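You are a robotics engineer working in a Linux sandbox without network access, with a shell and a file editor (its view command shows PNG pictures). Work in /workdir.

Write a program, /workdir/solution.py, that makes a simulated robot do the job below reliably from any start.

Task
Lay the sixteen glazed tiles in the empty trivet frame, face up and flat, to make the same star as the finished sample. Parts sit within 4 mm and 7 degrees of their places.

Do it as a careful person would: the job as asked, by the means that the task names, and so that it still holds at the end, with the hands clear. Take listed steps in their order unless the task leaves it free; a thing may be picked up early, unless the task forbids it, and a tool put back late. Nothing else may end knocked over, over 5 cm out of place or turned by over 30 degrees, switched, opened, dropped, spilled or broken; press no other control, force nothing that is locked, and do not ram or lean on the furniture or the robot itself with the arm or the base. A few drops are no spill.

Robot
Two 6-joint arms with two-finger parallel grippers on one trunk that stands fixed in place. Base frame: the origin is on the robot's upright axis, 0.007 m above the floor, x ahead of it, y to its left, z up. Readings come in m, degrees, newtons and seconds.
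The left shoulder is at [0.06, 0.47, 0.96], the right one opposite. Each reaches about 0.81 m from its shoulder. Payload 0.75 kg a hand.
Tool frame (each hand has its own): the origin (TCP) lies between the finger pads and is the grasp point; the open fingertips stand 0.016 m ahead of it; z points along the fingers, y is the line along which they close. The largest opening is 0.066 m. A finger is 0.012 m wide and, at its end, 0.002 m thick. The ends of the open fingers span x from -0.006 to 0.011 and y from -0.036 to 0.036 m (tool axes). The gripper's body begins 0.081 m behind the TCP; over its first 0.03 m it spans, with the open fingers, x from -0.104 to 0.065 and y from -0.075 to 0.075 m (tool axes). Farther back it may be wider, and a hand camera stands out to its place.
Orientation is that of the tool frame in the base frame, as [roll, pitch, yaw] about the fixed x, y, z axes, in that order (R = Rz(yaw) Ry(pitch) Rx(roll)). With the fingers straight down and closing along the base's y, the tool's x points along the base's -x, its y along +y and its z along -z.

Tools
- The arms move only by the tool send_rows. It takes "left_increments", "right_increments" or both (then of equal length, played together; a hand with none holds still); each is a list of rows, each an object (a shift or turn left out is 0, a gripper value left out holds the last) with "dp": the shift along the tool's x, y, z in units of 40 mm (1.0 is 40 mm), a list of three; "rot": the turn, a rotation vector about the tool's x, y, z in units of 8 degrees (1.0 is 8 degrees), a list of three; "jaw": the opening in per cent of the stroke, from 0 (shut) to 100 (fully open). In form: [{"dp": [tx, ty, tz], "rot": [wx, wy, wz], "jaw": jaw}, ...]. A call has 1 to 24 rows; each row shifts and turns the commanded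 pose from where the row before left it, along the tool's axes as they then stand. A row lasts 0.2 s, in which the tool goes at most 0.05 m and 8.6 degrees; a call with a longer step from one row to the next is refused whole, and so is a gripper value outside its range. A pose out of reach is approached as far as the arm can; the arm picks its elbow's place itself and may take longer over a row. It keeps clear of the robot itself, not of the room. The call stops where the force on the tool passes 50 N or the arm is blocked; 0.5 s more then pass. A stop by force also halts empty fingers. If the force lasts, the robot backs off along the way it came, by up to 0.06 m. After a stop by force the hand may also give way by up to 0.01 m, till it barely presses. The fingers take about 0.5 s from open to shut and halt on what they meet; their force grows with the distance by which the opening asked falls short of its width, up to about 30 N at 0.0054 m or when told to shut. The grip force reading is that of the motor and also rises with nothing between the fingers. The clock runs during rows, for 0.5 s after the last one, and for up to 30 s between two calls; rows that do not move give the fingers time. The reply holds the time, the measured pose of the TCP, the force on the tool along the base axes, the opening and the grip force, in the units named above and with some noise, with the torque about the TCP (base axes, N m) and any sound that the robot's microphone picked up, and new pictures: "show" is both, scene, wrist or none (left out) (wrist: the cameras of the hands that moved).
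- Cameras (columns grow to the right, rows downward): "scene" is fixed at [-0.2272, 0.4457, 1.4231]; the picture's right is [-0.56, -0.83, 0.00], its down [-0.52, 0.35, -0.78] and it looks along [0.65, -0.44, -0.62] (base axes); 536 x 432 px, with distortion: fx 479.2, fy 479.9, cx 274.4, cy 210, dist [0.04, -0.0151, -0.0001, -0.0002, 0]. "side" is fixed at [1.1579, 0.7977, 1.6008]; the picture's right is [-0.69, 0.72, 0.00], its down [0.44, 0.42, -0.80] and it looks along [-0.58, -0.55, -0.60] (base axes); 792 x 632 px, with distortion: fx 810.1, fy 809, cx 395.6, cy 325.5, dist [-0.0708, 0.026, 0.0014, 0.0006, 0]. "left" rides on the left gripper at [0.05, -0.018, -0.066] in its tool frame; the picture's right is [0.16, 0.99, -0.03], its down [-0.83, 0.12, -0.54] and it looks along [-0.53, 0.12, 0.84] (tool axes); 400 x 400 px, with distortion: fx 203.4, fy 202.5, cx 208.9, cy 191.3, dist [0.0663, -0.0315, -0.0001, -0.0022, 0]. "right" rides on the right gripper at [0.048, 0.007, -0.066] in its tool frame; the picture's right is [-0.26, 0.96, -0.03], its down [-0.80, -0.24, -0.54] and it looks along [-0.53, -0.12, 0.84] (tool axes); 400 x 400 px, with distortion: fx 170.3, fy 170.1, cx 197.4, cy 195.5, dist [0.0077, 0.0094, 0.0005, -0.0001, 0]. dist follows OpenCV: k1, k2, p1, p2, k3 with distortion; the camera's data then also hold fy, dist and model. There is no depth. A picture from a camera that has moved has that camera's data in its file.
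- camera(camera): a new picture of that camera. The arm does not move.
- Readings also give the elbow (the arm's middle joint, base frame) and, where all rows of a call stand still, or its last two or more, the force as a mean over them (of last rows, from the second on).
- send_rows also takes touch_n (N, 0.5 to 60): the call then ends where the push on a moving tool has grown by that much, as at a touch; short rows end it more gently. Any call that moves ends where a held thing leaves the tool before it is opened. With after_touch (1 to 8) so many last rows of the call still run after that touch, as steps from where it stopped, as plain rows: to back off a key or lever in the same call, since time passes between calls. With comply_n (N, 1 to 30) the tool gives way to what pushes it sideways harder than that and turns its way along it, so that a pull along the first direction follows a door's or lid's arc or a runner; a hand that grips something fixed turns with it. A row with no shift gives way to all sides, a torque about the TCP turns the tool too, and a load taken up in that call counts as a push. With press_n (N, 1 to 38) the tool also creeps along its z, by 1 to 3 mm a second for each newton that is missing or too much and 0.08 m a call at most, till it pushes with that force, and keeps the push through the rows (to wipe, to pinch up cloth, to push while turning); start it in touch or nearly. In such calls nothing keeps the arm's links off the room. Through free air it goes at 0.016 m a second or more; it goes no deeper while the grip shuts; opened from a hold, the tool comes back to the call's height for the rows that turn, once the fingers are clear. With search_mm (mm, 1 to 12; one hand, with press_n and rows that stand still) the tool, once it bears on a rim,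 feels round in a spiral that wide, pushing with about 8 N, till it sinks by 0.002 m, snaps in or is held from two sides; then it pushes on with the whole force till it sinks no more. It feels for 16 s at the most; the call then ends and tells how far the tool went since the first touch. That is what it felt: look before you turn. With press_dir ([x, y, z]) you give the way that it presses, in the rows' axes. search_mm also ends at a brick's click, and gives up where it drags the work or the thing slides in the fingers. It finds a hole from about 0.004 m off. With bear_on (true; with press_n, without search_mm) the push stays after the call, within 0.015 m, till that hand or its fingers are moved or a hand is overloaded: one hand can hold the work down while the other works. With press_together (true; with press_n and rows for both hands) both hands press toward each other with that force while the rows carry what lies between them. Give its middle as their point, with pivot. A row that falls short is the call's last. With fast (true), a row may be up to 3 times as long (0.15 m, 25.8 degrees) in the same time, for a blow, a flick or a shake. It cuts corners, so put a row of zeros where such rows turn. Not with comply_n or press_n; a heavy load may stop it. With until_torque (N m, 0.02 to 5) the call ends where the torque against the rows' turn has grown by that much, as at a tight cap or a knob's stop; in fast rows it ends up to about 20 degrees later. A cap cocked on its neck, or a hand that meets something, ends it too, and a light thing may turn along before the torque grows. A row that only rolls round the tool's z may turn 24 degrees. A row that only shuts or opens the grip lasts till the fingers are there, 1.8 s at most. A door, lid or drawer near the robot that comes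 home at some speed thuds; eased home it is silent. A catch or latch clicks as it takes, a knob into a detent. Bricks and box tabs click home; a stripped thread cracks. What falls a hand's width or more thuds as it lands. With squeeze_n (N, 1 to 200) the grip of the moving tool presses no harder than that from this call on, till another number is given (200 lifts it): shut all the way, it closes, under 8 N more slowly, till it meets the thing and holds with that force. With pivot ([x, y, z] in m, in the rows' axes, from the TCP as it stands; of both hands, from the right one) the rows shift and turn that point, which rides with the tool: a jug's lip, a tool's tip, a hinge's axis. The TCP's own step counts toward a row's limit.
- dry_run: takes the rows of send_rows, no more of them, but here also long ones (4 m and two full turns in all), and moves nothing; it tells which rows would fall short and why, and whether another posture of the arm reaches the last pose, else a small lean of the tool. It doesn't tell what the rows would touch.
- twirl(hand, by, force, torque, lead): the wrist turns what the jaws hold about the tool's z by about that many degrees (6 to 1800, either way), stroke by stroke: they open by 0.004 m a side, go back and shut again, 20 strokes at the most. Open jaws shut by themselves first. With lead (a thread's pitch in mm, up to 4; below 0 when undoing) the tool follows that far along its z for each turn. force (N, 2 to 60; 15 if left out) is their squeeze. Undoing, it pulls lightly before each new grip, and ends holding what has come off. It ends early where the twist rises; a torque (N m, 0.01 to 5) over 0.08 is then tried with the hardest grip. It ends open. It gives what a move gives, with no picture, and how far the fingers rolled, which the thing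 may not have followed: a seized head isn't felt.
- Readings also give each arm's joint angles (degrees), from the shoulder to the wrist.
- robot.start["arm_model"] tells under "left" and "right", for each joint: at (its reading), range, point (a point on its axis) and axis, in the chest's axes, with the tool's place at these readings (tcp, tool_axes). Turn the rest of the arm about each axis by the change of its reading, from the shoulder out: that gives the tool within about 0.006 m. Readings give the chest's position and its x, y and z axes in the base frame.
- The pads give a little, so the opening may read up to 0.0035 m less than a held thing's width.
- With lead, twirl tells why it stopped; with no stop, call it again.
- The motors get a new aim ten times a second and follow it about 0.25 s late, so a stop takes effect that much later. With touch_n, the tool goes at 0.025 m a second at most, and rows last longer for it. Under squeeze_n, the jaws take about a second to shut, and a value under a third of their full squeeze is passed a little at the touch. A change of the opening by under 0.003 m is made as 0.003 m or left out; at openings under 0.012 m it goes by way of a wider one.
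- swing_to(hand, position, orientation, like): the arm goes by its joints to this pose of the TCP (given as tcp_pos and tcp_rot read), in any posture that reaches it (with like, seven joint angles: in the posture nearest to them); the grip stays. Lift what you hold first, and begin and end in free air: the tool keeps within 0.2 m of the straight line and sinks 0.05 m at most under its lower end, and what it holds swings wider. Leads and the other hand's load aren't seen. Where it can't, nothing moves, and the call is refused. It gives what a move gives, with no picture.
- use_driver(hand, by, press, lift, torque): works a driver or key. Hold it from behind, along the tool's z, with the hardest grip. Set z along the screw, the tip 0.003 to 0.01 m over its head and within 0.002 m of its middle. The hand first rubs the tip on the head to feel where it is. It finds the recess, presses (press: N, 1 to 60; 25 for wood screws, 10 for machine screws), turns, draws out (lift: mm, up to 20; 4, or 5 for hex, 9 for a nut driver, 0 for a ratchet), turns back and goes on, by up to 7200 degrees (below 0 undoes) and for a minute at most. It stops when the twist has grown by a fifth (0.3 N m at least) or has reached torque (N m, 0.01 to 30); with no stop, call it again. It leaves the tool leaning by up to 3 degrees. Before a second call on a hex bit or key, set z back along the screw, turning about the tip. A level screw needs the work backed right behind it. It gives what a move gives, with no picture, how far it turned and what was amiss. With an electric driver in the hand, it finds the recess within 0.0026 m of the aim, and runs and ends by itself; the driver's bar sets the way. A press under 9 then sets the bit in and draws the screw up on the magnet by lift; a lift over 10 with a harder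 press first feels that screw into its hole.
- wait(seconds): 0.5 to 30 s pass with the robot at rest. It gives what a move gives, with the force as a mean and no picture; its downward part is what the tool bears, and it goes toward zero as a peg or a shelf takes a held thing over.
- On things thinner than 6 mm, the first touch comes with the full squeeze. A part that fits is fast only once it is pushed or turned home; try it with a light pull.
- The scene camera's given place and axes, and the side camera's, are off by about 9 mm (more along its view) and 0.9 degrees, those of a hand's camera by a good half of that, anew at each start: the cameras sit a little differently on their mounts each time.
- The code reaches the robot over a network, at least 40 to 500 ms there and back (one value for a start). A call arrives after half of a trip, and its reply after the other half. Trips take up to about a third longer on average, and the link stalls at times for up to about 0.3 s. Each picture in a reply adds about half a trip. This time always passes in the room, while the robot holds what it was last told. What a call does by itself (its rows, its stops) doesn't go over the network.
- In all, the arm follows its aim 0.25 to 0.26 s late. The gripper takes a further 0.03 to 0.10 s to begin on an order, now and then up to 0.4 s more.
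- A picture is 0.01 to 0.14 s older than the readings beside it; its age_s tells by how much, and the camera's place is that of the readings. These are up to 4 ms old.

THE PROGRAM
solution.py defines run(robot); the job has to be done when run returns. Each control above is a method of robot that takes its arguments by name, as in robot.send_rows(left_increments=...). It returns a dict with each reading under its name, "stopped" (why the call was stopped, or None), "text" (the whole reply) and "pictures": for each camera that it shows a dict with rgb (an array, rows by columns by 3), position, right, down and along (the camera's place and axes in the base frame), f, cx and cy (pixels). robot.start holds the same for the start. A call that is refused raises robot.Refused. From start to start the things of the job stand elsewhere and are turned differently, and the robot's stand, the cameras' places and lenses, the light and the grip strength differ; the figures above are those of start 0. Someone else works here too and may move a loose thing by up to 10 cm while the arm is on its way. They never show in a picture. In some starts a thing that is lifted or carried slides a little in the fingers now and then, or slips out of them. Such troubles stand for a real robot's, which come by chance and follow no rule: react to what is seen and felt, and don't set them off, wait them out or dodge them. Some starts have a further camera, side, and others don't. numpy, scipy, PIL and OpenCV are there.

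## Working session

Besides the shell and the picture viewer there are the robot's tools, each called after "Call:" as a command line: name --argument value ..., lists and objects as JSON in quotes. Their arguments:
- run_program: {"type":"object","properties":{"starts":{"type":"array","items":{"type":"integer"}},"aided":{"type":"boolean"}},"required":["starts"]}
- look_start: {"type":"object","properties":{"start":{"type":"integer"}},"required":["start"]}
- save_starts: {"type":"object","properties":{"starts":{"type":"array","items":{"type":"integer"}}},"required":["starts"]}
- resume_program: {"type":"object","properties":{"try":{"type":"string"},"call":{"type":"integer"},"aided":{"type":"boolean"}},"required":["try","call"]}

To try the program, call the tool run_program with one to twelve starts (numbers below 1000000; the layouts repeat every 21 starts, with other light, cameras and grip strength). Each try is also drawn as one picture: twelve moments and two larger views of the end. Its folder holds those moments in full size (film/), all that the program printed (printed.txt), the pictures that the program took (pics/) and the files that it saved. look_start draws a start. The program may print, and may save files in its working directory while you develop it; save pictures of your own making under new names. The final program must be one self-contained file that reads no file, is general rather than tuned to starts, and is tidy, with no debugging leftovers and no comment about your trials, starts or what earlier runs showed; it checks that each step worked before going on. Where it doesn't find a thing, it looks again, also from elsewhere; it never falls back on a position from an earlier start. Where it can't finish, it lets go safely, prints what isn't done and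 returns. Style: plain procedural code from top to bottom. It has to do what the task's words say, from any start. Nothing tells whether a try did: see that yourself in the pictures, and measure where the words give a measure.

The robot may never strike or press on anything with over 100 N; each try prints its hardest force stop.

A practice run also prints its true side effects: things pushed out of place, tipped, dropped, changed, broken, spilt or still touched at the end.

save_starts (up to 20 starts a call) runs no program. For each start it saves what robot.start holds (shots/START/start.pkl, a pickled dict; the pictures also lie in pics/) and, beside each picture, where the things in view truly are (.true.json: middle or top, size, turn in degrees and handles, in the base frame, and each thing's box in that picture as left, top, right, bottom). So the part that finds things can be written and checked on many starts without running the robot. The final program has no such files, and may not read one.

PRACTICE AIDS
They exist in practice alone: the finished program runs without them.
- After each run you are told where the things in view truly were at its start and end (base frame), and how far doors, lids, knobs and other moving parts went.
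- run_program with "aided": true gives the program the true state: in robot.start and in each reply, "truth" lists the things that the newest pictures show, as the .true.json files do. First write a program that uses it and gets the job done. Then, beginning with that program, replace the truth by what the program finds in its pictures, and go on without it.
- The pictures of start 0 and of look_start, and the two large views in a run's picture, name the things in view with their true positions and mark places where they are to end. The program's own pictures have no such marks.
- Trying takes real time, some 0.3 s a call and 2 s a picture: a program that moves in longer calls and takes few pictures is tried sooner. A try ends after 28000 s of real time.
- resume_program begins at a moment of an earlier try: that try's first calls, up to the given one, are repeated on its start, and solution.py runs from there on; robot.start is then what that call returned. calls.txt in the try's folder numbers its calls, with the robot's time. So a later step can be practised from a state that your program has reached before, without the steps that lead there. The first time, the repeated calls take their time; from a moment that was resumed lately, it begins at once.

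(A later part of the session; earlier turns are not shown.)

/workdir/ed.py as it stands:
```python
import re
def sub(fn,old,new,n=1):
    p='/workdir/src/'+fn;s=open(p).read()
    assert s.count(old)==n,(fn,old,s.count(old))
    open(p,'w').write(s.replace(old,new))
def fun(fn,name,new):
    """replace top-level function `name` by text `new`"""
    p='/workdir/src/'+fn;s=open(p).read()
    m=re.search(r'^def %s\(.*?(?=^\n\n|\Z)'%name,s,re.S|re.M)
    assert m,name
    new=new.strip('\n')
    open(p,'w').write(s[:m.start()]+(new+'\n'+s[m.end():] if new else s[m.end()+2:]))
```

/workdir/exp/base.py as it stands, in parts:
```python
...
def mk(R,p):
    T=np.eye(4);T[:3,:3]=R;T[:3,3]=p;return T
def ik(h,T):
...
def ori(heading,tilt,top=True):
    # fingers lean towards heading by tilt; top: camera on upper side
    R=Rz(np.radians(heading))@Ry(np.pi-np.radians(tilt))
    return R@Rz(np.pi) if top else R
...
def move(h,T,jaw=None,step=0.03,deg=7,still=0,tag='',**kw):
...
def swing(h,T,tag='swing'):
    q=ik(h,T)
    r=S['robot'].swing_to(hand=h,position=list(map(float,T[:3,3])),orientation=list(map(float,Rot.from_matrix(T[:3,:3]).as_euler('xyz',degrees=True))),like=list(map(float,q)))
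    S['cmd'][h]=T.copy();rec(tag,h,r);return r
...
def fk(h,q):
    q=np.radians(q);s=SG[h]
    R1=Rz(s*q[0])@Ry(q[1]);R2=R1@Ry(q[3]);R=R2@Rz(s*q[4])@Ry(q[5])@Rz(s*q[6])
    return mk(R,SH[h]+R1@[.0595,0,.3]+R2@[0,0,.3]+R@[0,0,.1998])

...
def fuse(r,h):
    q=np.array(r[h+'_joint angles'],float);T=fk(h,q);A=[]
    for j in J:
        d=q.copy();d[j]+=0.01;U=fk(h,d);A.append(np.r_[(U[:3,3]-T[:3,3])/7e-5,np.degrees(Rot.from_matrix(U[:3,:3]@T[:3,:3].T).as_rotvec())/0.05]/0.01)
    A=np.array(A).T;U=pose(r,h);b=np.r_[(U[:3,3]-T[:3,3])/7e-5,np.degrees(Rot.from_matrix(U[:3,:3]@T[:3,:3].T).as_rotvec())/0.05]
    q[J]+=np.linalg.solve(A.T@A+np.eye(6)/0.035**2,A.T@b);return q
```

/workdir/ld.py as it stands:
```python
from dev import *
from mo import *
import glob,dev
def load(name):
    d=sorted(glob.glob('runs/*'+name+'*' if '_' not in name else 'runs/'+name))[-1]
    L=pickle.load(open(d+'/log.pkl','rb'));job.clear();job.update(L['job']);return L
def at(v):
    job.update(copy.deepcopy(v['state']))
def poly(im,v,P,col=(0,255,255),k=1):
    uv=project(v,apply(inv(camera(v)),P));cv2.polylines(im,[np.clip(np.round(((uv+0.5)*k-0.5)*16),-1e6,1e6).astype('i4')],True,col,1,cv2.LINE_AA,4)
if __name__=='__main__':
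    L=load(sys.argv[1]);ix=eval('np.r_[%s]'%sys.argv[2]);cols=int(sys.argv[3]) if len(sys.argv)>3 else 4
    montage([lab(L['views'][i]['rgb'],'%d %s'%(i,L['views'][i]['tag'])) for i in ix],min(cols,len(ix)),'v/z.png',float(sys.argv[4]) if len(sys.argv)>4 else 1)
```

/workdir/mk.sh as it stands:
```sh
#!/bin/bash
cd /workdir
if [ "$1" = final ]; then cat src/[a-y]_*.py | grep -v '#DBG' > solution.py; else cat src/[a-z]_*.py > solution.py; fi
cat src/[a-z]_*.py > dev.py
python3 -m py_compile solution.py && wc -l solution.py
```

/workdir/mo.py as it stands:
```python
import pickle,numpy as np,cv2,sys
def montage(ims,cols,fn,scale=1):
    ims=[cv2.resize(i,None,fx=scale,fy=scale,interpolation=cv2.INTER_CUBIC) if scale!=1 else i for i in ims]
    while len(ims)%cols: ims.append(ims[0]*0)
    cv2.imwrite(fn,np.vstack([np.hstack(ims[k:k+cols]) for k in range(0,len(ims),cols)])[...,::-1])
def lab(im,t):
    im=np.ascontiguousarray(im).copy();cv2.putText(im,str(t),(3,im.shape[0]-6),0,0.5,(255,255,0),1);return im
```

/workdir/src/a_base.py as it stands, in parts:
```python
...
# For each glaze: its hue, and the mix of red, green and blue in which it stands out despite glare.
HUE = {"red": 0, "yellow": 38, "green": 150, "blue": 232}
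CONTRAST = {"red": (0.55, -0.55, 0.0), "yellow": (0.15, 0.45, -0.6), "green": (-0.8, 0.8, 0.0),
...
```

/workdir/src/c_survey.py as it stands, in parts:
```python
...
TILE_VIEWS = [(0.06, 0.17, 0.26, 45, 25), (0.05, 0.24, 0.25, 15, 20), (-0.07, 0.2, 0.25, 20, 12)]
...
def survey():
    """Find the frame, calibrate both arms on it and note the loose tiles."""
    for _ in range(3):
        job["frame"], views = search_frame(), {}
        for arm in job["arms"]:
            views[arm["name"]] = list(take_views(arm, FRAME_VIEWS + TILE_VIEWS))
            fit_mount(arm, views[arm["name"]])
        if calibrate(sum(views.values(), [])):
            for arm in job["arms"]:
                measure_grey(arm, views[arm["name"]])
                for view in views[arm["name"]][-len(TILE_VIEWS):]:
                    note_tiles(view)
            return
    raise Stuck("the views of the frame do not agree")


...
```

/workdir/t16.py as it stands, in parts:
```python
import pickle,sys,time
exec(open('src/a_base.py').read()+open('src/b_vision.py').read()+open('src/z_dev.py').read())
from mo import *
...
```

View /workdir/v/z.png

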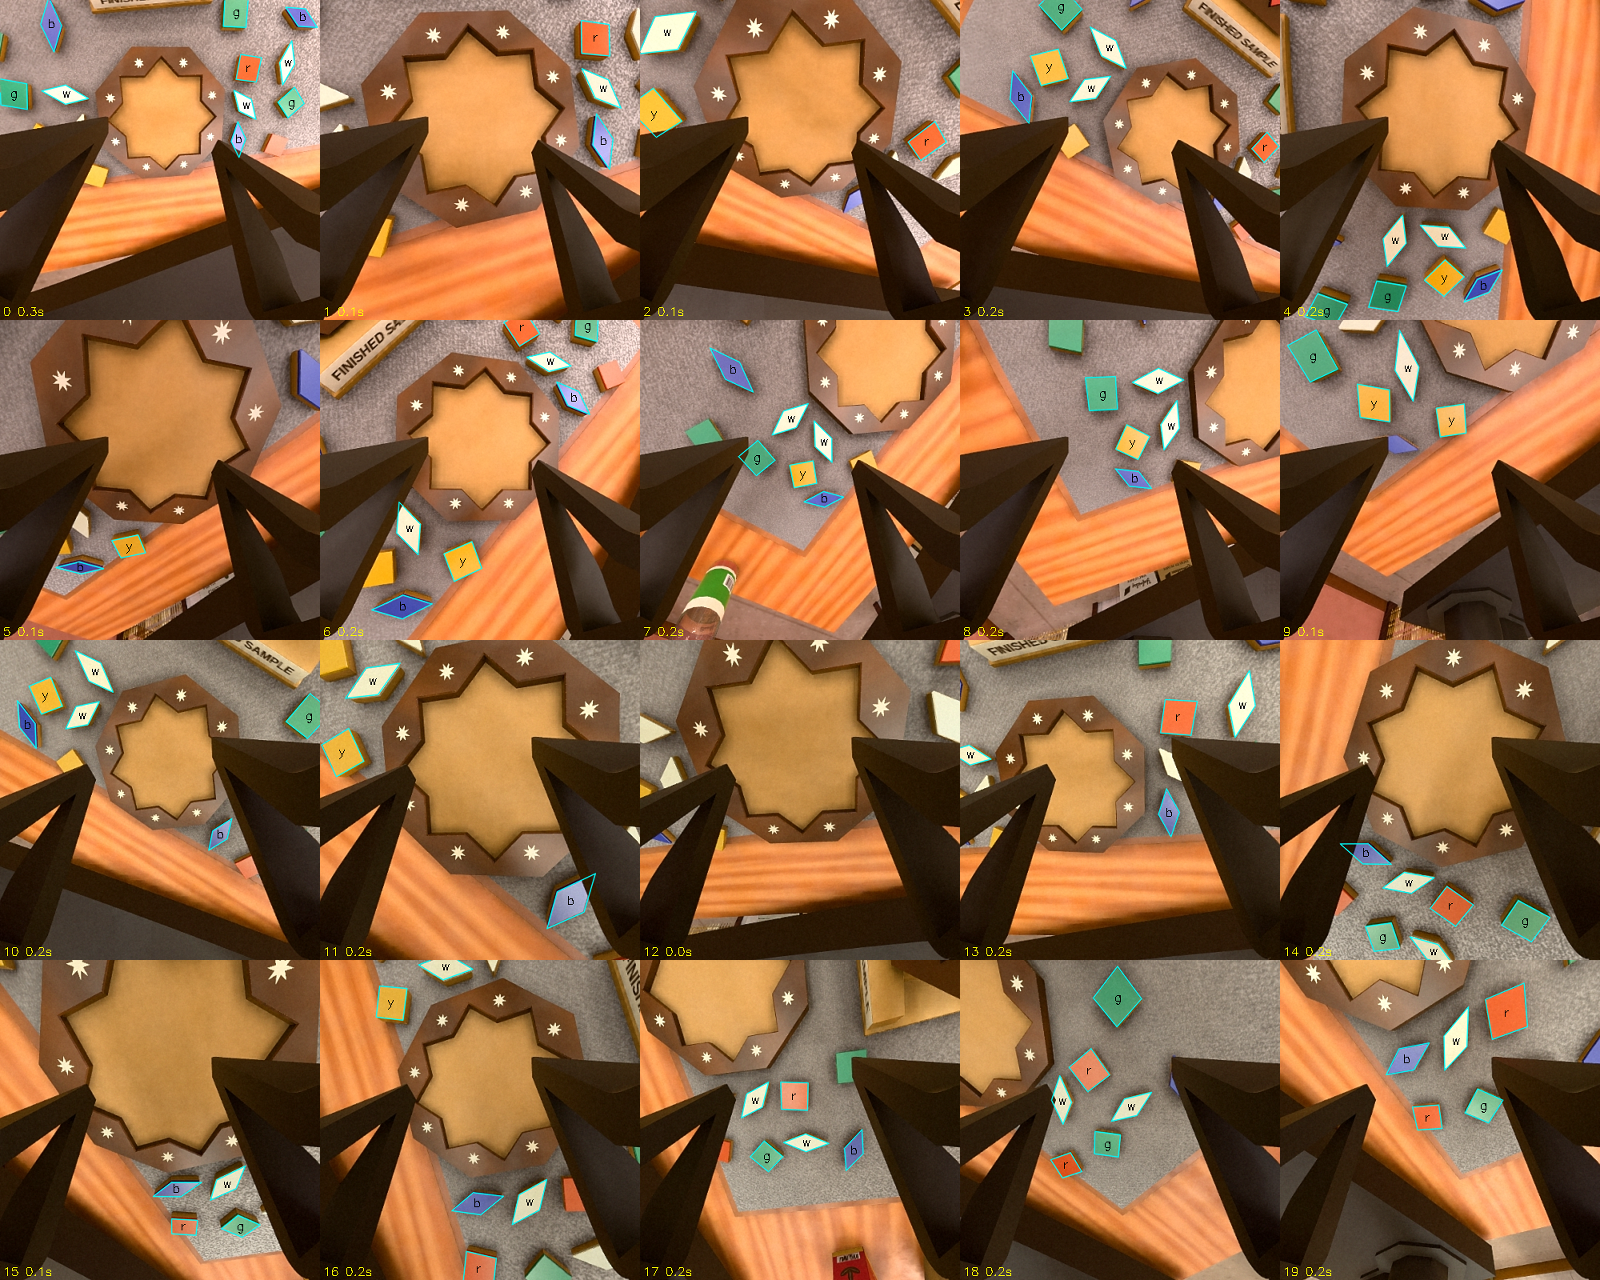

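```bash
cd /workdir && python3 - <<'E'
from ed import *
sub('a_base.py','{"red": 0, "yellow": 38, "green": 150, "blue": 232}','{"red": 7, "yellow": 42, "green": 155, "blue": 232}')
sub('c_survey.py','for view in views[arm["name"]][-len(TILE_VIEWS):]:','for view in views[arm["name"]]:')
E
./mk.sh
```

```text
1056 solution.py
```

Call:
run_program --starts '[7]' --aided true

```text
start 7: the program ran to its end; ended at 738 s after 818 calls; force stops 0; side effects: none; picture: runs/010_start7/film.png
truly, at the start (base frame, m): empty trivet frame middle [0.458, 0.0, 0.766], turned -84.0 degrees; green square tile middle [0.402, -0.264, 0.764], turned -20.0 degrees; red square tile middle [0.321, -0.221, 0.764], turned -171.0 degrees; green square tile middle [0.581, 0.234, 0.764], turned -163.0 degrees; yellow square tile middle [0.395, 0.172, 0.764], turned 5.0 degrees; green square tile middle [0.588, -0.18, 0.764], turned -152.0 degrees; red square tile middle [0.493, -0.186, 0.764], turned 111.0 degrees; green square tile middle [0.666, 0.234, 0.764], turned 6.0 degrees; yellow square tile middle [0.495, 0.23, 0.764], turned -11.0 degrees; blue diamond tile middle [0.439, 0.26, 0.764], turned 29.0 degrees; white diamond tile middle [0.478, -0.265, 0.764], turned 158.0 degrees; blue diamond tile middle [0.656, 0.126, 0.764], turned 158.0 degrees; white diamond tile middle [0.429, -0.167, 0.764], turned 26.0 degrees; blue diamond tile middle [0.548, -0.306, 0.764], turned -128.0 degrees; white diamond tile middle [0.486, 0.164, 0.764], turned 139.0 degrees; blue diamond tile middle [0.364, -0.138, 0.764], turned -10.0 degrees
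truly, at the end (base frame, m): empty trivet frame middle [0.459, -0.001, 0.766], turned -85.0 degrees; green square tile middle [0.494, -0.067, 0.773], turned -152.0 degrees; red square tile middle [0.53, -0.024, 0.773], turned -17.0 degrees; green square tile middle [0.527, 0.034, 0.773], turned 118.0 degrees; yellow square tile middle [0.438, -0.073, 0.773], turned 73.0 degrees; green square tile middle [0.393, -0.037, 0.773], turned -153.0 degrees; red square tile middle [0.388, 0.02, 0.773], turned 163.0 degrees; green square tile middle [0.423, 0.067, 0.773], turned -62.0 degrees; yellow square tile middle [0.481, 0.071, 0.773], turned 73.0 degrees; blue diamond tile middle [0.5, 0.005, 0.773], turned 5.0 degrees; white diamond tile middle [0.434, -0.034, 0.773], turned -130.0 degrees; blue diamond tile middle [0.456, 0.038, 0.78], turned 94.0 degrees; white diamond tile middle [0.491, -0.027, 0.773], turned 140.0 degrees; blue diamond tile middle [0.463, -0.04, 0.773], turned -85.0 degrees; white diamond tile middle [0.427, 0.026, 0.773], turned 141.0 degrees; blue diamond tile middle [0.419, -0.006, 0.773], turned 6.0 degrees
real 709 s, cpu 19 s, 104 views
```

```bash
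cd /workdir && d=$(ls -d runs/* | tail -1) && wc -l $d/dbg.txt && head -60 $d/dbg.txt
```

```text
231 runs/010_start7/dbg.txt
[10|41] mount left [-0.96  3.34  0.49] 1.00 -0.15 0.15
[20|75] mount right [-4.98 -3.86 -2.57] 1.00 -0.04 0.14
[20|75] calib [456.97   2.74 776.56] 5.48 [-0.9   0.06 -0.12  1.09  1.7  -1.74 -0.75  0.28 -0.68  0.09 -0.01  0.02] [ 0.14 -0.08 -0.26  1.03 -0.28 -0.92 -1.17  0.33 -0.25 -0.09  0.03 -0.01] 8:0.11 6:0.12 7:0.07 7:0.35 6:0.23 4:0.24 6:0.22 5:0.19 3:0.26 3:0.18 6:0.21 6:0.27 4:0.34 7:0.21 6:0.16 3:0.35 7:0.26 4:0.18 2:1.00 2:0.16
[21|85] sample [ 0.27 -0.06  0.13] [-0.81  0.15  0.57] ['blue', 'green', 'white', 'yellow', 'blue', 'green', 'white', 'red', 'blue', 'green', 'white', 'yellow', 'blue', 'green', 'white', 'red']
[21|85] Counter({('square', 'green'): 4, ('diamond', 'white'): 4, ('diamond', 'blue'): 4, ('square', 'red'): 2, ('square', 'yellow'): 2})
[21|85] MOVE right ('square', 'red') slot 15 cost 0.46 tilt 24.00
[22|92]   not there
[22|95] MOVE right ('square', 'red') slot 15 cost 0.45 tilt 24.00
[23|98]   tile [-0.29  0.71  0.13  0.    0.23  0.11] 1.00 -0.67 0.30
[23|101]   touch 0.76 tilt 24.00 r 0.34 [-2.9, -1.5, 5.5]
[23|102]   touch 0.64 tilt 24.00 r 0.34 [-0.7, -0.3, 20.0]
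[23|103]   touch 0.64 tilt 24.00 r 0.34 [-4.6, -4.0, 25.7]
[23|112]   shut [-0.26  0.09 -0.13  0.01 -0.1  -0.05] 41.50 42.72 28.10
[24|115]   held [-0.14 -1.    0.01  1.42 -0.06 -0.1 ] 0.86 -0.01 0.56
[25|125]   held [-0.13  0.47  0.25  1.55 -0.82 -0.04] 0.86 0.41 0.47
[25|125]   frame 2 0.08 [-0.2  -1.28 -0.66 -0.03 -0.09 -0.59]
[25|133]   above [-0.85 -0.48 17.98  0.02  0.21 -0.16]
[25|135]   in [-0.05 -0.4   1.08 -0.04  0.03  0.21]
[26|136]   held [-0.24  0.3  -0.17 -2.97  0.15  0.6 ] 0.96 -0.26 0.47
[27|140]   frame 4 0.16 [ 0.16  1.36 -0.21 -0.19 -0.1   0.61]
[27|140]   LAID [-0.17  1.7  -0.22 -0.13  0.3   0.36] 1.00 -0.74 0.25
[27|140] MOVE left ('square', 'green') slot 1 cost 0.60 tilt 24.00
[28|148]   tile [ 0.29 -0.19 -0.02 -0.52 -0.12  0.84] 1.00 -0.70 0.32
[28|150]   touch 0.61 tilt 24.00 r 0.57 [-5.9, 3.9, 4.6]
[28|151]   touch 0.40 tilt 24.00 r 0.57 [-0.2, -1.2, 15.1]
[28|152]   touch 0.39 tilt 24.00 r 0.57 [-9.4, 5.1, 14.2]
[28|161]   shut [-0.16 -0.29  1.33 -0.06  0.11  0.35] 41.50 42.72 27.70
[29|164]   held [-0.09 -1.    0.11 -1.08  0.65 -0.1 ] 0.98 0.16 0.27
[30|171]   held [ 0.01  0.45  0.01 -1.35  1.11 -0.36] 0.96 0.05 0.40
[30|171]   frame 3 0.04 [ 0.46 -0.06 -0.15  0.1   0.06 -0.1 ]
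[30|178]   above [ 0.33  0.11 16.68 -0.    0.13 -0.24]
[30|180]   in [ 0.    0.13  0.32  0.05 -0.   -0.15]
[31|181]   held [-0.04  0.2  -0.14 -0.74 -1.26  0.01] 0.98 -0.29 0.35
[32|185]   frame 3 0.03 [-0.05 -0.1   0.2   0.01  0.02  0.  ]
[32|185]   LAID [ 0.27  1.41 -0.21 -2.26  1.48 -0.26] 1.00 -0.83 0.31
[32|185] MOVE right ('square', 'green') slot 13 cost 0.33 tilt 18.00
[33|192]   tile [-0.04 -1.11 -0.22 -0.    0.03 -0.13] 1.00 -0.74 0.26
[33|195]   touch 1.06 tilt 18.00 r 0.40 [-1.7, -0.7, 8.6]
[33|196]   touch 0.85 tilt 18.00 r 0.40 [-3.8, -2.2, 19.0]
[33|197]   touch 0.84 tilt 18.00 r 0.40 [-6.1, -3.6, 24.7]
[33|208]   shut [ 0.05 -0.39 -0.03  0.05  0.13  0.08] 41.50 42.72 28.20
[34|211]   held [-0.85  0.13 -0.12 -0.05  1.4   0.12] 0.98 -0.15 0.32
[35|220]   held [ 0.12  0.08 -0.22 -1.98  0.29 -0.15] 0.98 -0.31 0.23
[35|220]   frame 0 9.00 [ 0. -0.  0.  0.  0.  0.]
[35|226]   above [-0.68 -0.12 15.29 -0.05  0.06  0.08]
[35|228]   in [-1.52 -0.03  0.13 -0.07  0.47  0.07]
[36|229]   held [-0.01 -0.04 -0.19  0.53 -0.38 -0.01] 0.96 -0.30 0.33
[37|233]   frame 1 0.00 [-0.   -0.07  0.   -0.    0.   -0.  ]
[37|233]   LAID [ 0.04  0.22 -0.28 -1.02  1.85  0.34] 0.99 -0.91 0.32
[37|233] MOVE left ('square', 'yellow') slot 3 cost 0.35 tilt 12.00
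[38|240]   tile [ 2.18  0.65 -0.11 -0.16 -0.06 -0.3 ] 1.00 -0.28 0.18
[38|249]   touch 0.40 tilt 12.00 r 0.49 [-0.6, 0.6, 2.6]
[38|250]   touch -0.02 tilt 12.00 r 0.49 [-3.3, 1.3, 9.8]
[38|251]   touch -0.01 tilt 12.00 r 0.49 [-4.3, 3.2, 14.0]
[38|262]   shut [-0.87 -0.07 -0.5  -0.08 -0.22 -0.4 ] 41.50 42.72 28.00
[39|265]   held [-0.84  0.61 -0.2  -0.86 -0.06 -0.42] 1.00 -0.32 0.26
[40|272]   held [ 0.14  0.02 -0.12  0.39  0.53 -0.14] 0.95 -0.21 0.31
[40|272]   frame 1 0.00 [-0.44 -0.07 -0.   -0.    0.    0.17]
[40|280]   above [ 0.59 -0.69 16.62 -0.07 -0.21 -0.06]
[40|281]   in [-0.76 -0.04  1.63  0.19  0.08  0.17]
```

```bash
cd /workdir && d=$(ls -d runs/* | tail -1) && grep -E 'MOVE|LAID| in \[|LOST|not there|SOUND' $d/dbg.txt | tail -n +12; grep touch $d/dbg.txt | awk 'NR%3==1{printf "%s@%s ",$3,$7}'; python3 ld.py 010 '22,23,24,25,26,27,35,37,100:104'
```

```text
[37|233] MOVE left ('square', 'yellow') slot 3 cost 0.35 tilt 12.00
[40|281]   in [-0.76 -0.04  1.63  0.19  0.08  0.17]
[42|286]   LAID [-1.28  0.02 -0.12  0.07 -0.1   0.63] 1.00 -0.36 0.19
[42|286] MOVE right ('square', 'red') slot 7 cost 0.38 tilt 18.00
[45|328]   in [-2.17 -1.31 -0.06 -0.03  0.17 -0.09]
[47|333]   LAID [-1.72 -0.81 -0.33  0.1  -0.42 -0.03] 0.99 -1.00 0.26
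[47|333] MOVE left ('square', 'yellow') slot 11 cost 0.50 tilt 24.00
[50|367]   in [ 0.9   0.75 -0.15  0.41 -0.22  0.05]
[52|372]   LAID [ 1.31  1.18 -0.12 -0.02  0.21 -0.36] 1.00 -0.54 0.24
[52|372] MOVE left ('square', 'green') slot 5 cost 0.51 tilt 24.00
[55|413]   in [-0.21  1.29 -0.25  0.17 -0.02  0.1 ]
[57|418]   LAID [-0.66  1.08 -0.22 -0.1  -0.68  0.29] 1.00 -0.93 0.21
[57|418] MOVE right ('square', 'green') slot 9 cost 0.50 tilt 24.00
[60|467]   in [-0.33  0.24  0.28 -0.01 -0.1  -0.11]
[62|472]   LAID [-0.2   0.72 -0.31 -0.08 -1.19  0.29] 0.99 -1.08 0.24
[62|472] MOVE right ('diamond', 'white') slot 10 cost 0.33 tilt 12.00
[65|507]   in [ 0.75 -0.12 -1.49 -0.19 -0.26 -0.3 ]
[67|512]   LAID [ 0.4  -0.54 -0.02  0.72  0.79 -0.1 ] 1.00 -0.23 0.14
[67|512] MOVE right ('diamond', 'blue') slot 12 cost 0.39 tilt 12.00
[70|546]   in [-0.24 -0.6   0.24  0.16  0.04 -0.27]
[72|551]   LAID [-1.37 -1.3   0.18  0.07  0.21 -0.29] 0.95 0.96 0.18
[72|551] MOVE right ('diamond', 'blue') slot 8 cost 0.41 tilt 12.00
[75|583]   in [ 0.51  2.17 -2.27  0.01 -0.17 -0.  ]
[77|588]   LAID [ 0.44  1.52 -0.22  1.    0.73  0.1 ] 0.99 -1.09 0.21
[77|588] MOVE left ('diamond', 'white') slot 6 cost 0.36 tilt 12.00
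[80|623]   in [-0.06 -2.07 -0.64 -0.11 -0.11 -0.31]
[82|628]   LAID [-0.24 -1.72 -0.05 -0.08 -0.24 -0.04] 1.00 -0.30 0.17
[82|628] MOVE right ('diamond', 'white') slot 14 cost 0.77 tilt 24.00
[85|666]   in [-0.68  0.09 -0.6   0.06  0.29 -0.13]
[87|671]   LAID [-0.61  0.01 -0.07 -0.42  0.68 -0.45] 1.00 -0.41 0.22
[87|671] MOVE left ('diamond', 'blue') slot 0 cost 0.66 tilt 18.00
[90|713]   in [-0.94  0.98  0.19  0.14  0.22 -0.02]
[92|718]   LAID [ 0.55  1.51 -0.17 -0.71  0.18 -0.18] 1.00 -0.94 0.21
[92|718] MOVE left ('diamond', 'white') slot 2 cost 0.56 tilt 24.00
[95|759]   in [-0.85  0.77 -2.    0.34  0.02  0.14]
[97|764]   LAID [-1.47  2.13 -0.01 -0.24  0.85 -0.01] 1.00 -0.21 0.19
[97|764] MOVE left ('diamond', 'blue') slot 4 cost 0.77 tilt 30.00
[100|807]   in [-1.73 -2.54  4.57 -0.73  0.5   0.29]
[102|812]   LAID [-1.22 -1.92  0.15  0.31 -0.84  0.63] 0.29 1.22 0.36
0.76@0.34 0.61@0.57 1.06@0.40 0.40@0.49 1.25@0.52 0.58@0.45 1.11@0.65 1.56@0.60 1.29@0.47 1.70@0.52 0.12@0.45 0.61@0.52 0.87@0.48 0.53@0.43 0.39@0.58 0.57@0.68 
```

View /workdir/v/z.png

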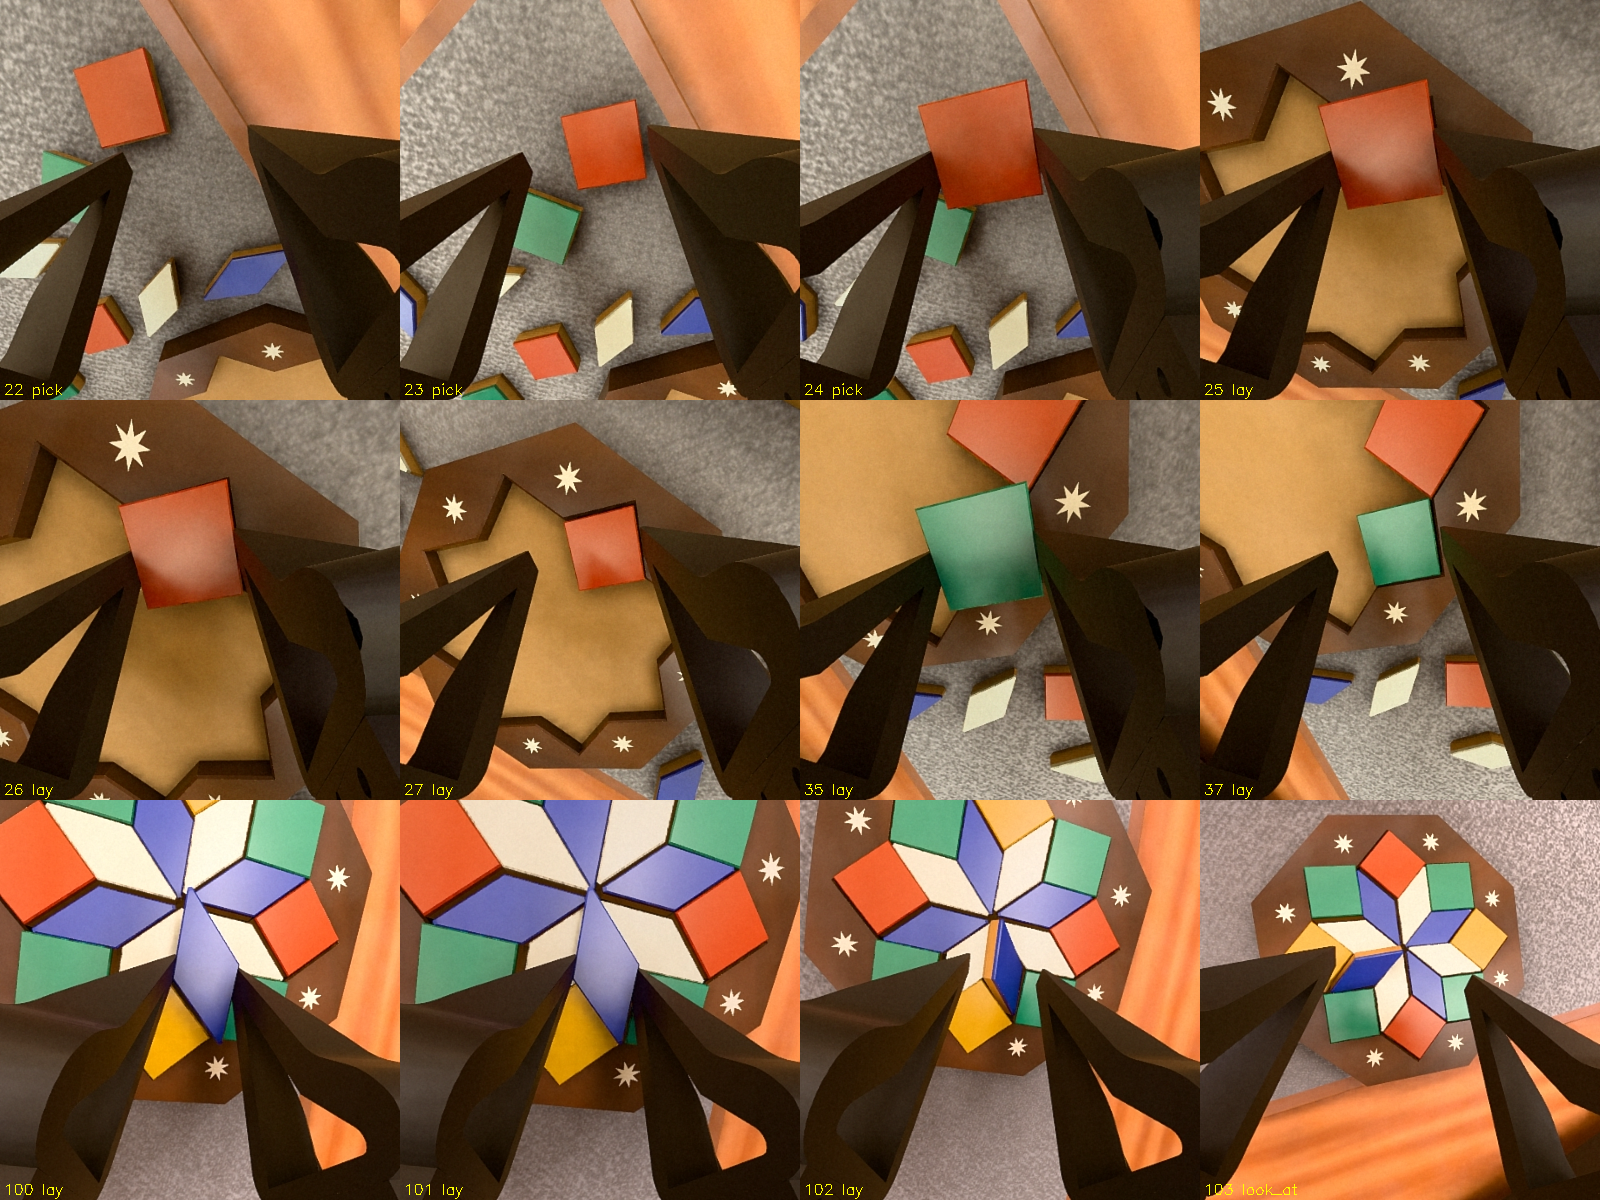

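```bash
cd /workdir && python3 - <<'E'
from ld import *
np.set_printoptions(precision=2,suppress=True,linewidth=200,floatmode='fixed',sign=' ')
L=load('010')
T=[t for t in L['trace'] if t['tag']=='step']
for t in T:
    if t['n'] in (26,36,46,76): print(t['n'],t['h'][0],int(t['learn']),'d',t['goal']-t['now'],'e',t['aim']-t['goal']+t['miss'],'miss',t['miss'],t['err']*1000)
E
```

```text
26 r 1 d [ 0.08 -0.42  3.49 -0.99 -4.37  1.98] e [ 0.09 -2.49 -0.16  0.11 -0.37 -0.26] miss [-0.01 -0.15 -0.10  0.59 -0.09 -0.45] [ 0.20 -1.74 -2.22]
26 r 1 d [-0.01 -0.15 -0.10  0.59 -0.09 -0.45] e [-0.00 -2.66 -0.32 -0.07 -0.51 -0.11] miss [ 0.03 -0.22  0.39 -0.13 -0.20 -0.01] [ 0.60  0.46 -0.28]
26 r 1 d [ 0.03 -0.22  0.39 -0.13 -0.20 -0.01] e [ 0.11 -2.53  0.00 -0.11 -0.34 -0.05] miss [ 0.01  0.04  0.12  0.01 -0.01  0.05] [ 0.60  0.35  1.22]
26 r 1 d [ 0.01  0.04  0.12  0.01 -0.01  0.05] e [ 0.08 -0.65 -0.19  0.10 -0.46 -0.27] miss [ 0.03 -0.02 -0.14  0.16 -0.38 -0.18] [-0.70 -2.03 -1.61]
26 r 1 d [ 0.03 -0.02 -0.14  0.16 -0.38 -0.18] e [ 0.06 -2.00 -0.47  0.34 -0.56 -0.43] miss [-0.04 -0.04  0.30  0.35 -0.22 -0.33] [ 0.88  0.25  1.30]
26 r 0 d [-0.04  1.23  0.49  0.08 -1.66  0.04] e [-0.10 -0.42  0.02 -0.01 -0.52  0.18] miss [ 0.02  0.07  0.06 -0.15 -0.05  0.33] [ 0.18  0.34  1.07]
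36 r 1 d [-0.71  0.71  1.08  2.99 -1.92 -2.54] e [-0.16 -0.31 -0.40  0.24  0.05 -0.08] miss [-0.01  0.11 -0.43  0.04  0.41  0.19] [-0.42 -0.63 -0.96]
36 r 1 d [-0.01  0.11 -0.43  0.04  0.41  0.19] e [-0.12 -0.35 -1.08 -0.01  0.59  0.27] miss [-0.02  0.01 -0.35 -0.10  0.20 -0.18] [-1.12 -0.53 -1.66]
36 r 1 d [-0.02  0.01 -0.35 -0.10  0.20 -0.18] e [-0.15 -1.17 -0.39  0.22 -0.35 -0.27] miss [-0.04 -0.03  0.56  0.37 -0.85 -0.12] [ 0.02 -0.00  1.95]
36 r 1 d [-0.04 -0.03  0.56  0.37 -0.85 -0.12] e [-0.19 -1.81 -0.46  0.36  0.26 -0.31] miss [-0.03  0.01 -0.23  0.14  0.37 -0.10] [ 0.07 -0.23 -0.96]
36 r 1 d [-0.03  0.01 -0.23  0.14  0.37 -0.10] e [-0.19 -1.10 -0.79  0.29  0.13 -0.04] miss [-0.01 -0.04 -0.18 -0.01  0.13  0.12] [-0.52 -0.42 -1.36]
36 r 0 d [-0.01  1.24  0.08  0.38 -1.35 -0.46] e [-0.10 -0.32 -0.34  0.41 -0.47 -0.37] miss [-0.01  0.03  0.08  0.11 -0.58 -0.15] [-1.25 -0.72  0.18]
46 r 1 d [ 0.08  1.74 -1.92  0.02  1.68  0.11] e [ 0.01 -0.31 -1.11 -0.06  0.37  0.01] miss [ 0.31  0.12 -0.29  0.10  0.37 -0.39] [ 2.79 -1.81 -0.09]
46 r 1 d [ 0.31  0.12 -0.29  0.10  0.37 -0.39] e [ 0.11 -0.58 -0.60  0.26 -0.13 -0.45] miss [ 0.22 -0.22  0.39  0.27 -0.35 -0.33] [ 2.86 -1.31 -0.21]
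46 r 1 d [ 0.22 -0.22  0.39  0.27 -0.35 -0.33] e [ 0.25 -2.63  0.32 -0.17 -0.51  0.12] miss [ 0.23 -0.25  0.41 -0.19 -0.43  0.44] [ 1.67 -1.01 -0.68]
46 r 1 d [ 0.23 -0.25  0.41 -0.19 -0.43  0.44] e [ 0.24 -2.49  0.10 -0.37 -0.48  0.45] miss [ 0.09  0.04 -0.05  0.05 -0.14  0.03] [ 0.57 -1.12  0.00]
46 r 1 d [ 0.09  0.04 -0.05  0.05 -0.14  0.03] e [ 0.17 -0.62 -0.60 -0.02  0.21 -0.09] miss [-0.03  0.12 -0.10  0.16  0.63 -0.34] [ 0.87  1.76  1.22]
46 r 0 d [-0.03  1.36  0.23 -0.06 -0.91  0.01] e [-0.03 -0.24 -0.36 -0.23  0.04  0.24] miss [ 0.16  0.25 -0.48  0.08  0.08  0.02] [ 0.65 -2.41 -0.05]
76 r 1 d [-0.13  1.14 -0.64  0.66 -0.09 -0.31] e [-0.21 -0.37 -0.92  0.29 -0.11 -0.12] miss [-0.06  0.09 -0.17  0.13  0.07  0.08] [-0.42 -0.23 -0.03]
76 r 0 d [-0.06  0.84  0.11  0.10 -0.97  0.15] e [-0.03 -0.25 -0.72  0.06  0.29  0.19] miss [ 0.16  0.15 -0.75 -0.15  0.48  0.18] [-0.24 -2.21 -2.26]
```

```bash
cd /workdir && cat > exp/e6.py <<'E'
def main(robot):
    h='left';rng=np.random.default_rng(0)
    move('right',mk(ori(0,0,False),[0.33,-0.35,1.03]),tag='park')
    for T in (mk(ori(-25,28),[0.48,0.03,0.95]),mk(ori(-80,15),[0.42,0.1,0.95])):
        for rep in range(12):
            q=ik(h,T);way=rng.choice([-1,1],7);way[2]=0
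            q=q-way*3;swing(h,fk(h,q),'reset')
            q=q+way*[1,2.6,0,1.6,1.2,1.5,1.2];swing(h,fk(h,q),'first')
            for k in range(10):
                q=q+way*rng.choice([.15,.5,1.5])*rng.uniform(0.1,1,7)*[.5,.5,0,1,1,1,1];swing(h,fk(h,q),'walk')
E
cat exp/base.py exp/e6.py > solution.py
```

```text
(no output)
```

Call:
run_program --starts '[7]' --aided true

```text
start 7: the program ran to its end; ended at 247 s after 289 calls; force stops 0; side effects: none; picture: runs/011_start7/film.png
truly, at the start (base frame, m): empty trivet frame middle [0.458, 0.0, 0.766], turned -84.0 degrees; green square tile middle [0.402, -0.264, 0.764], turned -20.0 degrees; red square tile middle [0.321, -0.221, 0.764], turned -171.0 degrees; green square tile middle [0.581, 0.234, 0.764], turned -163.0 degrees; yellow square tile middle [0.395, 0.172, 0.764], turned 5.0 degrees; green square tile middle [0.588, -0.18, 0.764], turned -152.0 degrees; red square tile middle [0.493, -0.186, 0.764], turned 111.0 degrees; green square tile middle [0.666, 0.234, 0.764], turned 6.0 degrees; yellow square tile middle [0.495, 0.23, 0.764], turned -11.0 degrees; blue diamond tile middle [0.439, 0.26, 0.764], turned 29.0 degrees; white diamond tile middle [0.478, -0.265, 0.764], turned 158.0 degrees; blue diamond tile middle [0.656, 0.126, 0.764], turned 158.0 degrees; white diamond tile middle [0.429, -0.167, 0.764], turned 26.0 degrees; blue diamond tile middle [0.548, -0.306, 0.764], turned -128.0 degrees; white diamond tile middle [0.486, 0.164, 0.764], turned 139.0 degrees; blue diamond tile middle [0.364, -0.138, 0.764], turned -10.0 degrees
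truly, at the end (base frame, m): empty trivet frame middle [0.458, 0.0, 0.766], turned -84.0 degrees; green square tile middle [0.402, -0.264, 0.764], turned -20.0 degrees; red square tile middle [0.321, -0.221, 0.764], turned -171.0 degrees; green square tile middle [0.581, 0.234, 0.764], turned -163.0 degrees; yellow square tile middle [0.395, 0.172, 0.764], turned 5.0 degrees; green square tile middle [0.588, -0.18, 0.764], turned -152.0 degrees; red square tile middle [0.493, -0.186, 0.764], turned 111.0 degrees; green square tile middle [0.666, 0.234, 0.764], turned 6.0 degrees; yellow square tile middle [0.495, 0.23, 0.764], turned -11.0 degrees; blue diamond tile middle [0.439, 0.26, 0.764], turned 29.0 degrees; white diamond tile middle [0.478, -0.265, 0.764], turned 158.0 degrees; blue diamond tile middle [0.656, 0.126, 0.764], turned 158.0 degrees; white diamond tile middle [0.429, -0.167, 0.764], turned 26.0 degrees; blue diamond tile middle [0.548, -0.306, 0.764], turned -128.0 degrees; white diamond tile middle [0.486, 0.164, 0.764], turned 139.0 degrees; blue diamond tile middle [0.364, -0.138, 0.764], turned -10.0 degrees
```

```bash
cd /workdir && cat > t18.py <<'E'
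import sys;sys.path.insert(0,'exp')
from base import *
np.set_printoptions(precision=2,suppress=True,linewidth=190,floatmode='fixed',sign=' ')
L=pickle.load(open('runs/011_start7/log.pkl','rb'))[2:];h='left'
def d(A,B): return np.r_[(A[:3,3]-B[:3,3])*1000,np.degrees(Rot.from_matrix(B[:3,:3].T@A[:3,:3]).as_rotvec())]
Q=np.array([fuse(e['r'],h) for e in L]);C=np.array([ik(h,e['cmd']) for e in L]);tag=np.array([e['tag'] for e in L])
for part in (range(0,144),range(144,288)):
    ix=np.array([i for i in part if tag[i]!='reset']);W=np.sign(C[ix]-C[ix-1]);E=C[ix]-Q[ix]
    ed=np.array([[np.median(E[W[:,j]==s,j]) if j!=2 else 0 for j in range(7)] for s in(-1,1)]);print(ed[:,J])
    R=np.where(W>0,ed[1],ed[0])-E
    print('sd',R.std(0)[J])
    X=np.array([d(fk(h,C[i]+r),fk(h,C[i])) for i,r in zip(ix,R)]);print('cart sd',X.std(0))
    if part[0]==0:
      for i,r,x in list(zip(ix,R,X))[:33]: print(tag[i][0],(C[i]-C[i-1])[J],r[J],x,d(fk(h,C[i]),fk(h,C[i-1]))[3:])
E
python3 t18.py
```

```text
[[-0.14 -2.20 -0.76 -0.21 -0.26 -0.18]
 [ 0.15 -0.43 -0.14  0.16  0.20  0.13]]
sd [ 0.07  0.11  0.21  0.18  0.22  0.18]
cart sd [ 0.54  0.58  0.77  0.14  0.16  0.15]
f [ 1.00  2.60 -1.60 -1.20 -1.50 -1.20] [-0.04  0.03  0.01  0.20  0.16 -0.23] [-0.51  0.38 -0.69 -0.03 -0.26  0.09] [ 0.10  0.91  2.89]
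w [ 0.06  0.07 -0.11 -0.09 -0.14 -0.13] [ 0.08  0.03 -0.10 -0.30  0.19 -0.10] [-0.05  0.17  0.28  0.26  0.03  0.33] [-0.06  0.20  0.22]
w [ 0.65  0.10 -0.39 -1.32 -0.88 -0.55] [ 0.09 -0.04  0.27 -0.08 -0.23  0.15] [-0.79 -0.35 -1.06 -0.01  0.02  0.01] [ 0.09  1.58  1.78]
w [ 0.04  0.01 -0.11 -0.10 -0.10 -0.07] [ 0.05  0.02 -0.05  0.01 -0.10 -0.22] [-0.11 -0.80  0.20 -0.09  0.10  0.25] [-0.03  0.21  0.13]
w [ 0.25  0.18 -0.36 -0.23 -0.11 -0.37] [-0.11  0.06 -0.23  0.24  0.07 -0.00] [ 0.70 -0.11  0.65 -0.16 -0.01 -0.26] [-0.08  0.35  0.68]
w [ 0.43  0.28 -1.35 -1.41 -0.63 -0.92] [-0.03  0.03 -0.16  0.15  0.23 -0.10] [-0.09  0.17  0.26 -0.02 -0.15 -0.04] [ 0.11  2.11  1.84]
w [ 0.05  0.03 -0.14 -0.05 -0.10 -0.03] [-0.08  0.21 -0.27  0.19  0.19 -0.17] [ 0.54  0.04 -0.78 -0.03 -0.18 -0.01] [-0.08  0.20  0.07]
w [ 0.06  0.06 -0.13 -0.02 -0.06 -0.04] [-0.09  0.22 -0.42  0.17  0.28 -0.16] [ 0.85 -0.02 -0.04 -0.01 -0.13 -0.06] [-0.07  0.13  0.09]
w [ 0.61  0.23 -0.70 -0.42 -0.27 -0.93] [ 0.09  0.03  0.09 -0.09  0.07 -0.12] [-0.81 -0.07 -0.95  0.09 -0.13  0.27] [-0.30  0.84  1.59]
w [ 0.09  0.18 -0.47 -0.21 -0.10 -0.33] [ 0.02 -0.07  0.32 -0.25 -0.17  0.23] [-0.06  0.67 -0.95  0.17  0.03 -0.02] [-0.04  0.45  0.46]
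w [ 0.37  0.72 -0.72 -0.99 -1.49 -1.43] [-0.07 -0.15  0.39  0.03 -0.18  0.06] [-0.15  1.01 -0.78 -0.00 -0.08 -0.08] [-0.17  1.72  2.30]
f [ 1.00 -2.60  1.60  1.20 -1.50 -1.20] [ 0.10  0.13 -0.07 -0.03 -0.14 -0.04] [-0.23 -1.23 -0.70 -0.07  0.08  0.15] [-2.53  1.63  1.24]
w [ 0.20 -0.12  0.37  0.47 -0.10 -0.38] [ 0.01  0.00  0.09 -0.12 -0.20  0.23] [ 0.35 -0.15 -0.24  0.01  0.15 -0.14] [-0.39 -0.35  0.37]
w [ 0.23 -0.24  0.44  0.49 -0.48 -0.12] [-0.04  0.08 -0.17  0.12  0.14  0.14] [ 0.18 -0.03  0.02 -0.03 -0.09 -0.26] [-0.64  0.02  0.11]
w [ 0.23 -0.21  0.15  0.41 -0.47 -0.17] [ 0.03 -0.02  0.03 -0.12  0.09  0.02] [-0.17  0.34 -0.01  0.12 -0.03  0.06] [-0.67  0.27  0.14]
w [ 0.44 -0.37  0.20  1.14 -0.98 -0.19] [ 0.11  0.08 -0.16 -0.24  0.28  0.01] [-0.42 -0.11 -0.05  0.23 -0.07  0.21] [-1.60  0.49 -0.08]
w [ 0.09 -0.59  1.40  0.24 -1.29 -0.24] [ 0.04  0.17 -0.31  0.08  0.32 -0.06] [-0.30 -0.47 -0.27  0.03 -0.19  0.03] [-0.55  0.26  0.33]
w [ 0.31 -0.37  0.91  0.50 -0.48 -1.35] [-0.03 -0.09  0.07  0.22 -0.04 -0.10] [-0.33 -0.06  0.40 -0.17 -0.03 -0.05] [-0.53 -0.30  1.43]
w [ 0.02 -0.03  0.09  0.12 -0.09 -0.05] [-0.05 -0.08 -0.02  0.19  0.06 -0.04] [-0.05  0.14  0.75 -0.12 -0.03 -0.13] [-0.12 -0.03  0.01]
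w [ 0.04 -0.06  0.14  0.06 -0.09 -0.10] [-0.03  0.00 -0.17  0.13  0.13  0.04] [ 0.16 -0.15  0.88 -0.08 -0.01 -0.17] [-0.08 -0.02  0.10]
w [ 0.02 -0.03  0.02  0.13 -0.07 -0.13] [ 0.02  0.04 -0.19 -0.00  0.20  0.16] [-0.02 -0.18  0.61  0.03 -0.03 -0.17] [-0.14  0.02  0.07]
w [ 0.08 -0.32  1.03  0.52 -1.10 -1.42] [-0.00 -0.02 -0.03 -0.13  0.01 -0.00] [ 0.36  0.16  0.48  0.08  0.09  0.07] [-0.68  0.11  1.31]
f [ 1.00 -2.60  1.60 -1.20 -1.50 -1.20] [ 0.06  0.09 -0.01 -0.01 -0.06 -0.05] [-0.32 -0.64 -0.78 -0.02 -0.02  0.12] [-0.80  2.66  2.54]
w [ 0.12 -0.13  0.40 -0.19 -0.17 -0.44] [-0.03 -0.12  0.12  0.20 -0.15 -0.50] [-0.20 -0.17  0.53 -0.20  0.04  0.36] [ 0.10 -0.01  0.69]
w [ 0.14 -0.10  0.19 -0.13 -0.45 -0.42] [ 0.03 -0.02  0.06 -0.26 -0.02  0.00] [ 0.26  0.39 -0.01  0.18  0.09  0.17] [-0.16  0.36  0.63]
w [ 0.53 -0.72  1.16 -1.31 -0.48 -0.34] [-0.04  0.09 -0.11  0.14 -0.04 -0.25] [ 0.30 -0.40 -0.23 -0.11 -0.00  0.13] [ 0.64  0.58  1.59]
w [ 0.06 -0.02  0.14 -0.09 -0.09 -0.04] [-0.07  0.01  0.02  0.12 -0.17 -0.20] [ 0.50 -0.08 -0.11 -0.13  0.06  0.08] [ 0.04  0.01  0.16]
w [ 0.43 -0.43  1.48 -0.92 -0.16 -1.19] [-0.15 -0.12  0.18  0.27 -0.26 -0.19] [ 0.53  0.48  0.15 -0.23  0.05 -0.08] [ 0.78 -0.42  2.29]
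w [ 0.47 -0.29  1.06 -0.41 -0.93 -0.96] [-0.05 -0.01 -0.03  0.17  0.02 -0.14] [ 0.00  0.00  0.10 -0.11 -0.06 -0.00] [-0.10  0.30  1.77]
w [ 0.72 -0.12  1.15 -0.39 -0.67 -0.23] [ 0.11 -0.18  0.23 -0.16 -0.29  0.09] [-0.52 -0.63  0.92 -0.05  0.28  0.11] [-0.03 -0.17  1.32]
w [ 0.13 -0.34  0.79 -1.38 -1.18 -1.39] [-0.02 -0.08  0.21 -0.06 -0.21  0.39] [ 0.09  0.30 -0.19 -0.00  0.09 -0.34] [ 0.53  1.17  2.39]
w [ 0.16 -0.12  1.32 -1.01 -0.82 -0.37] [-0.06 -0.00 -0.10  0.05 -0.03  0.04] [ 0.65 -0.04  0.65 -0.04  0.10 -0.15] [ 0.61 -0.00  1.39]
w [ 0.03 -0.06  0.08 -0.12 -0.03 -0.09] [-0.09  0.06 -0.19  0.14  0.00  0.14] [ 0.85 -0.18  0.49 -0.10  0.06 -0.33] [ 0.07  0.04  0.20]
[[-0.16 -1.94 -0.81 -0.13 -0.21 -0.13]
 [ 0.21 -0.32 -0.15  0.20  0.19  0.33]]
sd [ 0.07  0.09  0.17  0.14  0.18  0.17]
cart sd [ 0.50  0.46  0.65  0.14  0.13  0.14]
```

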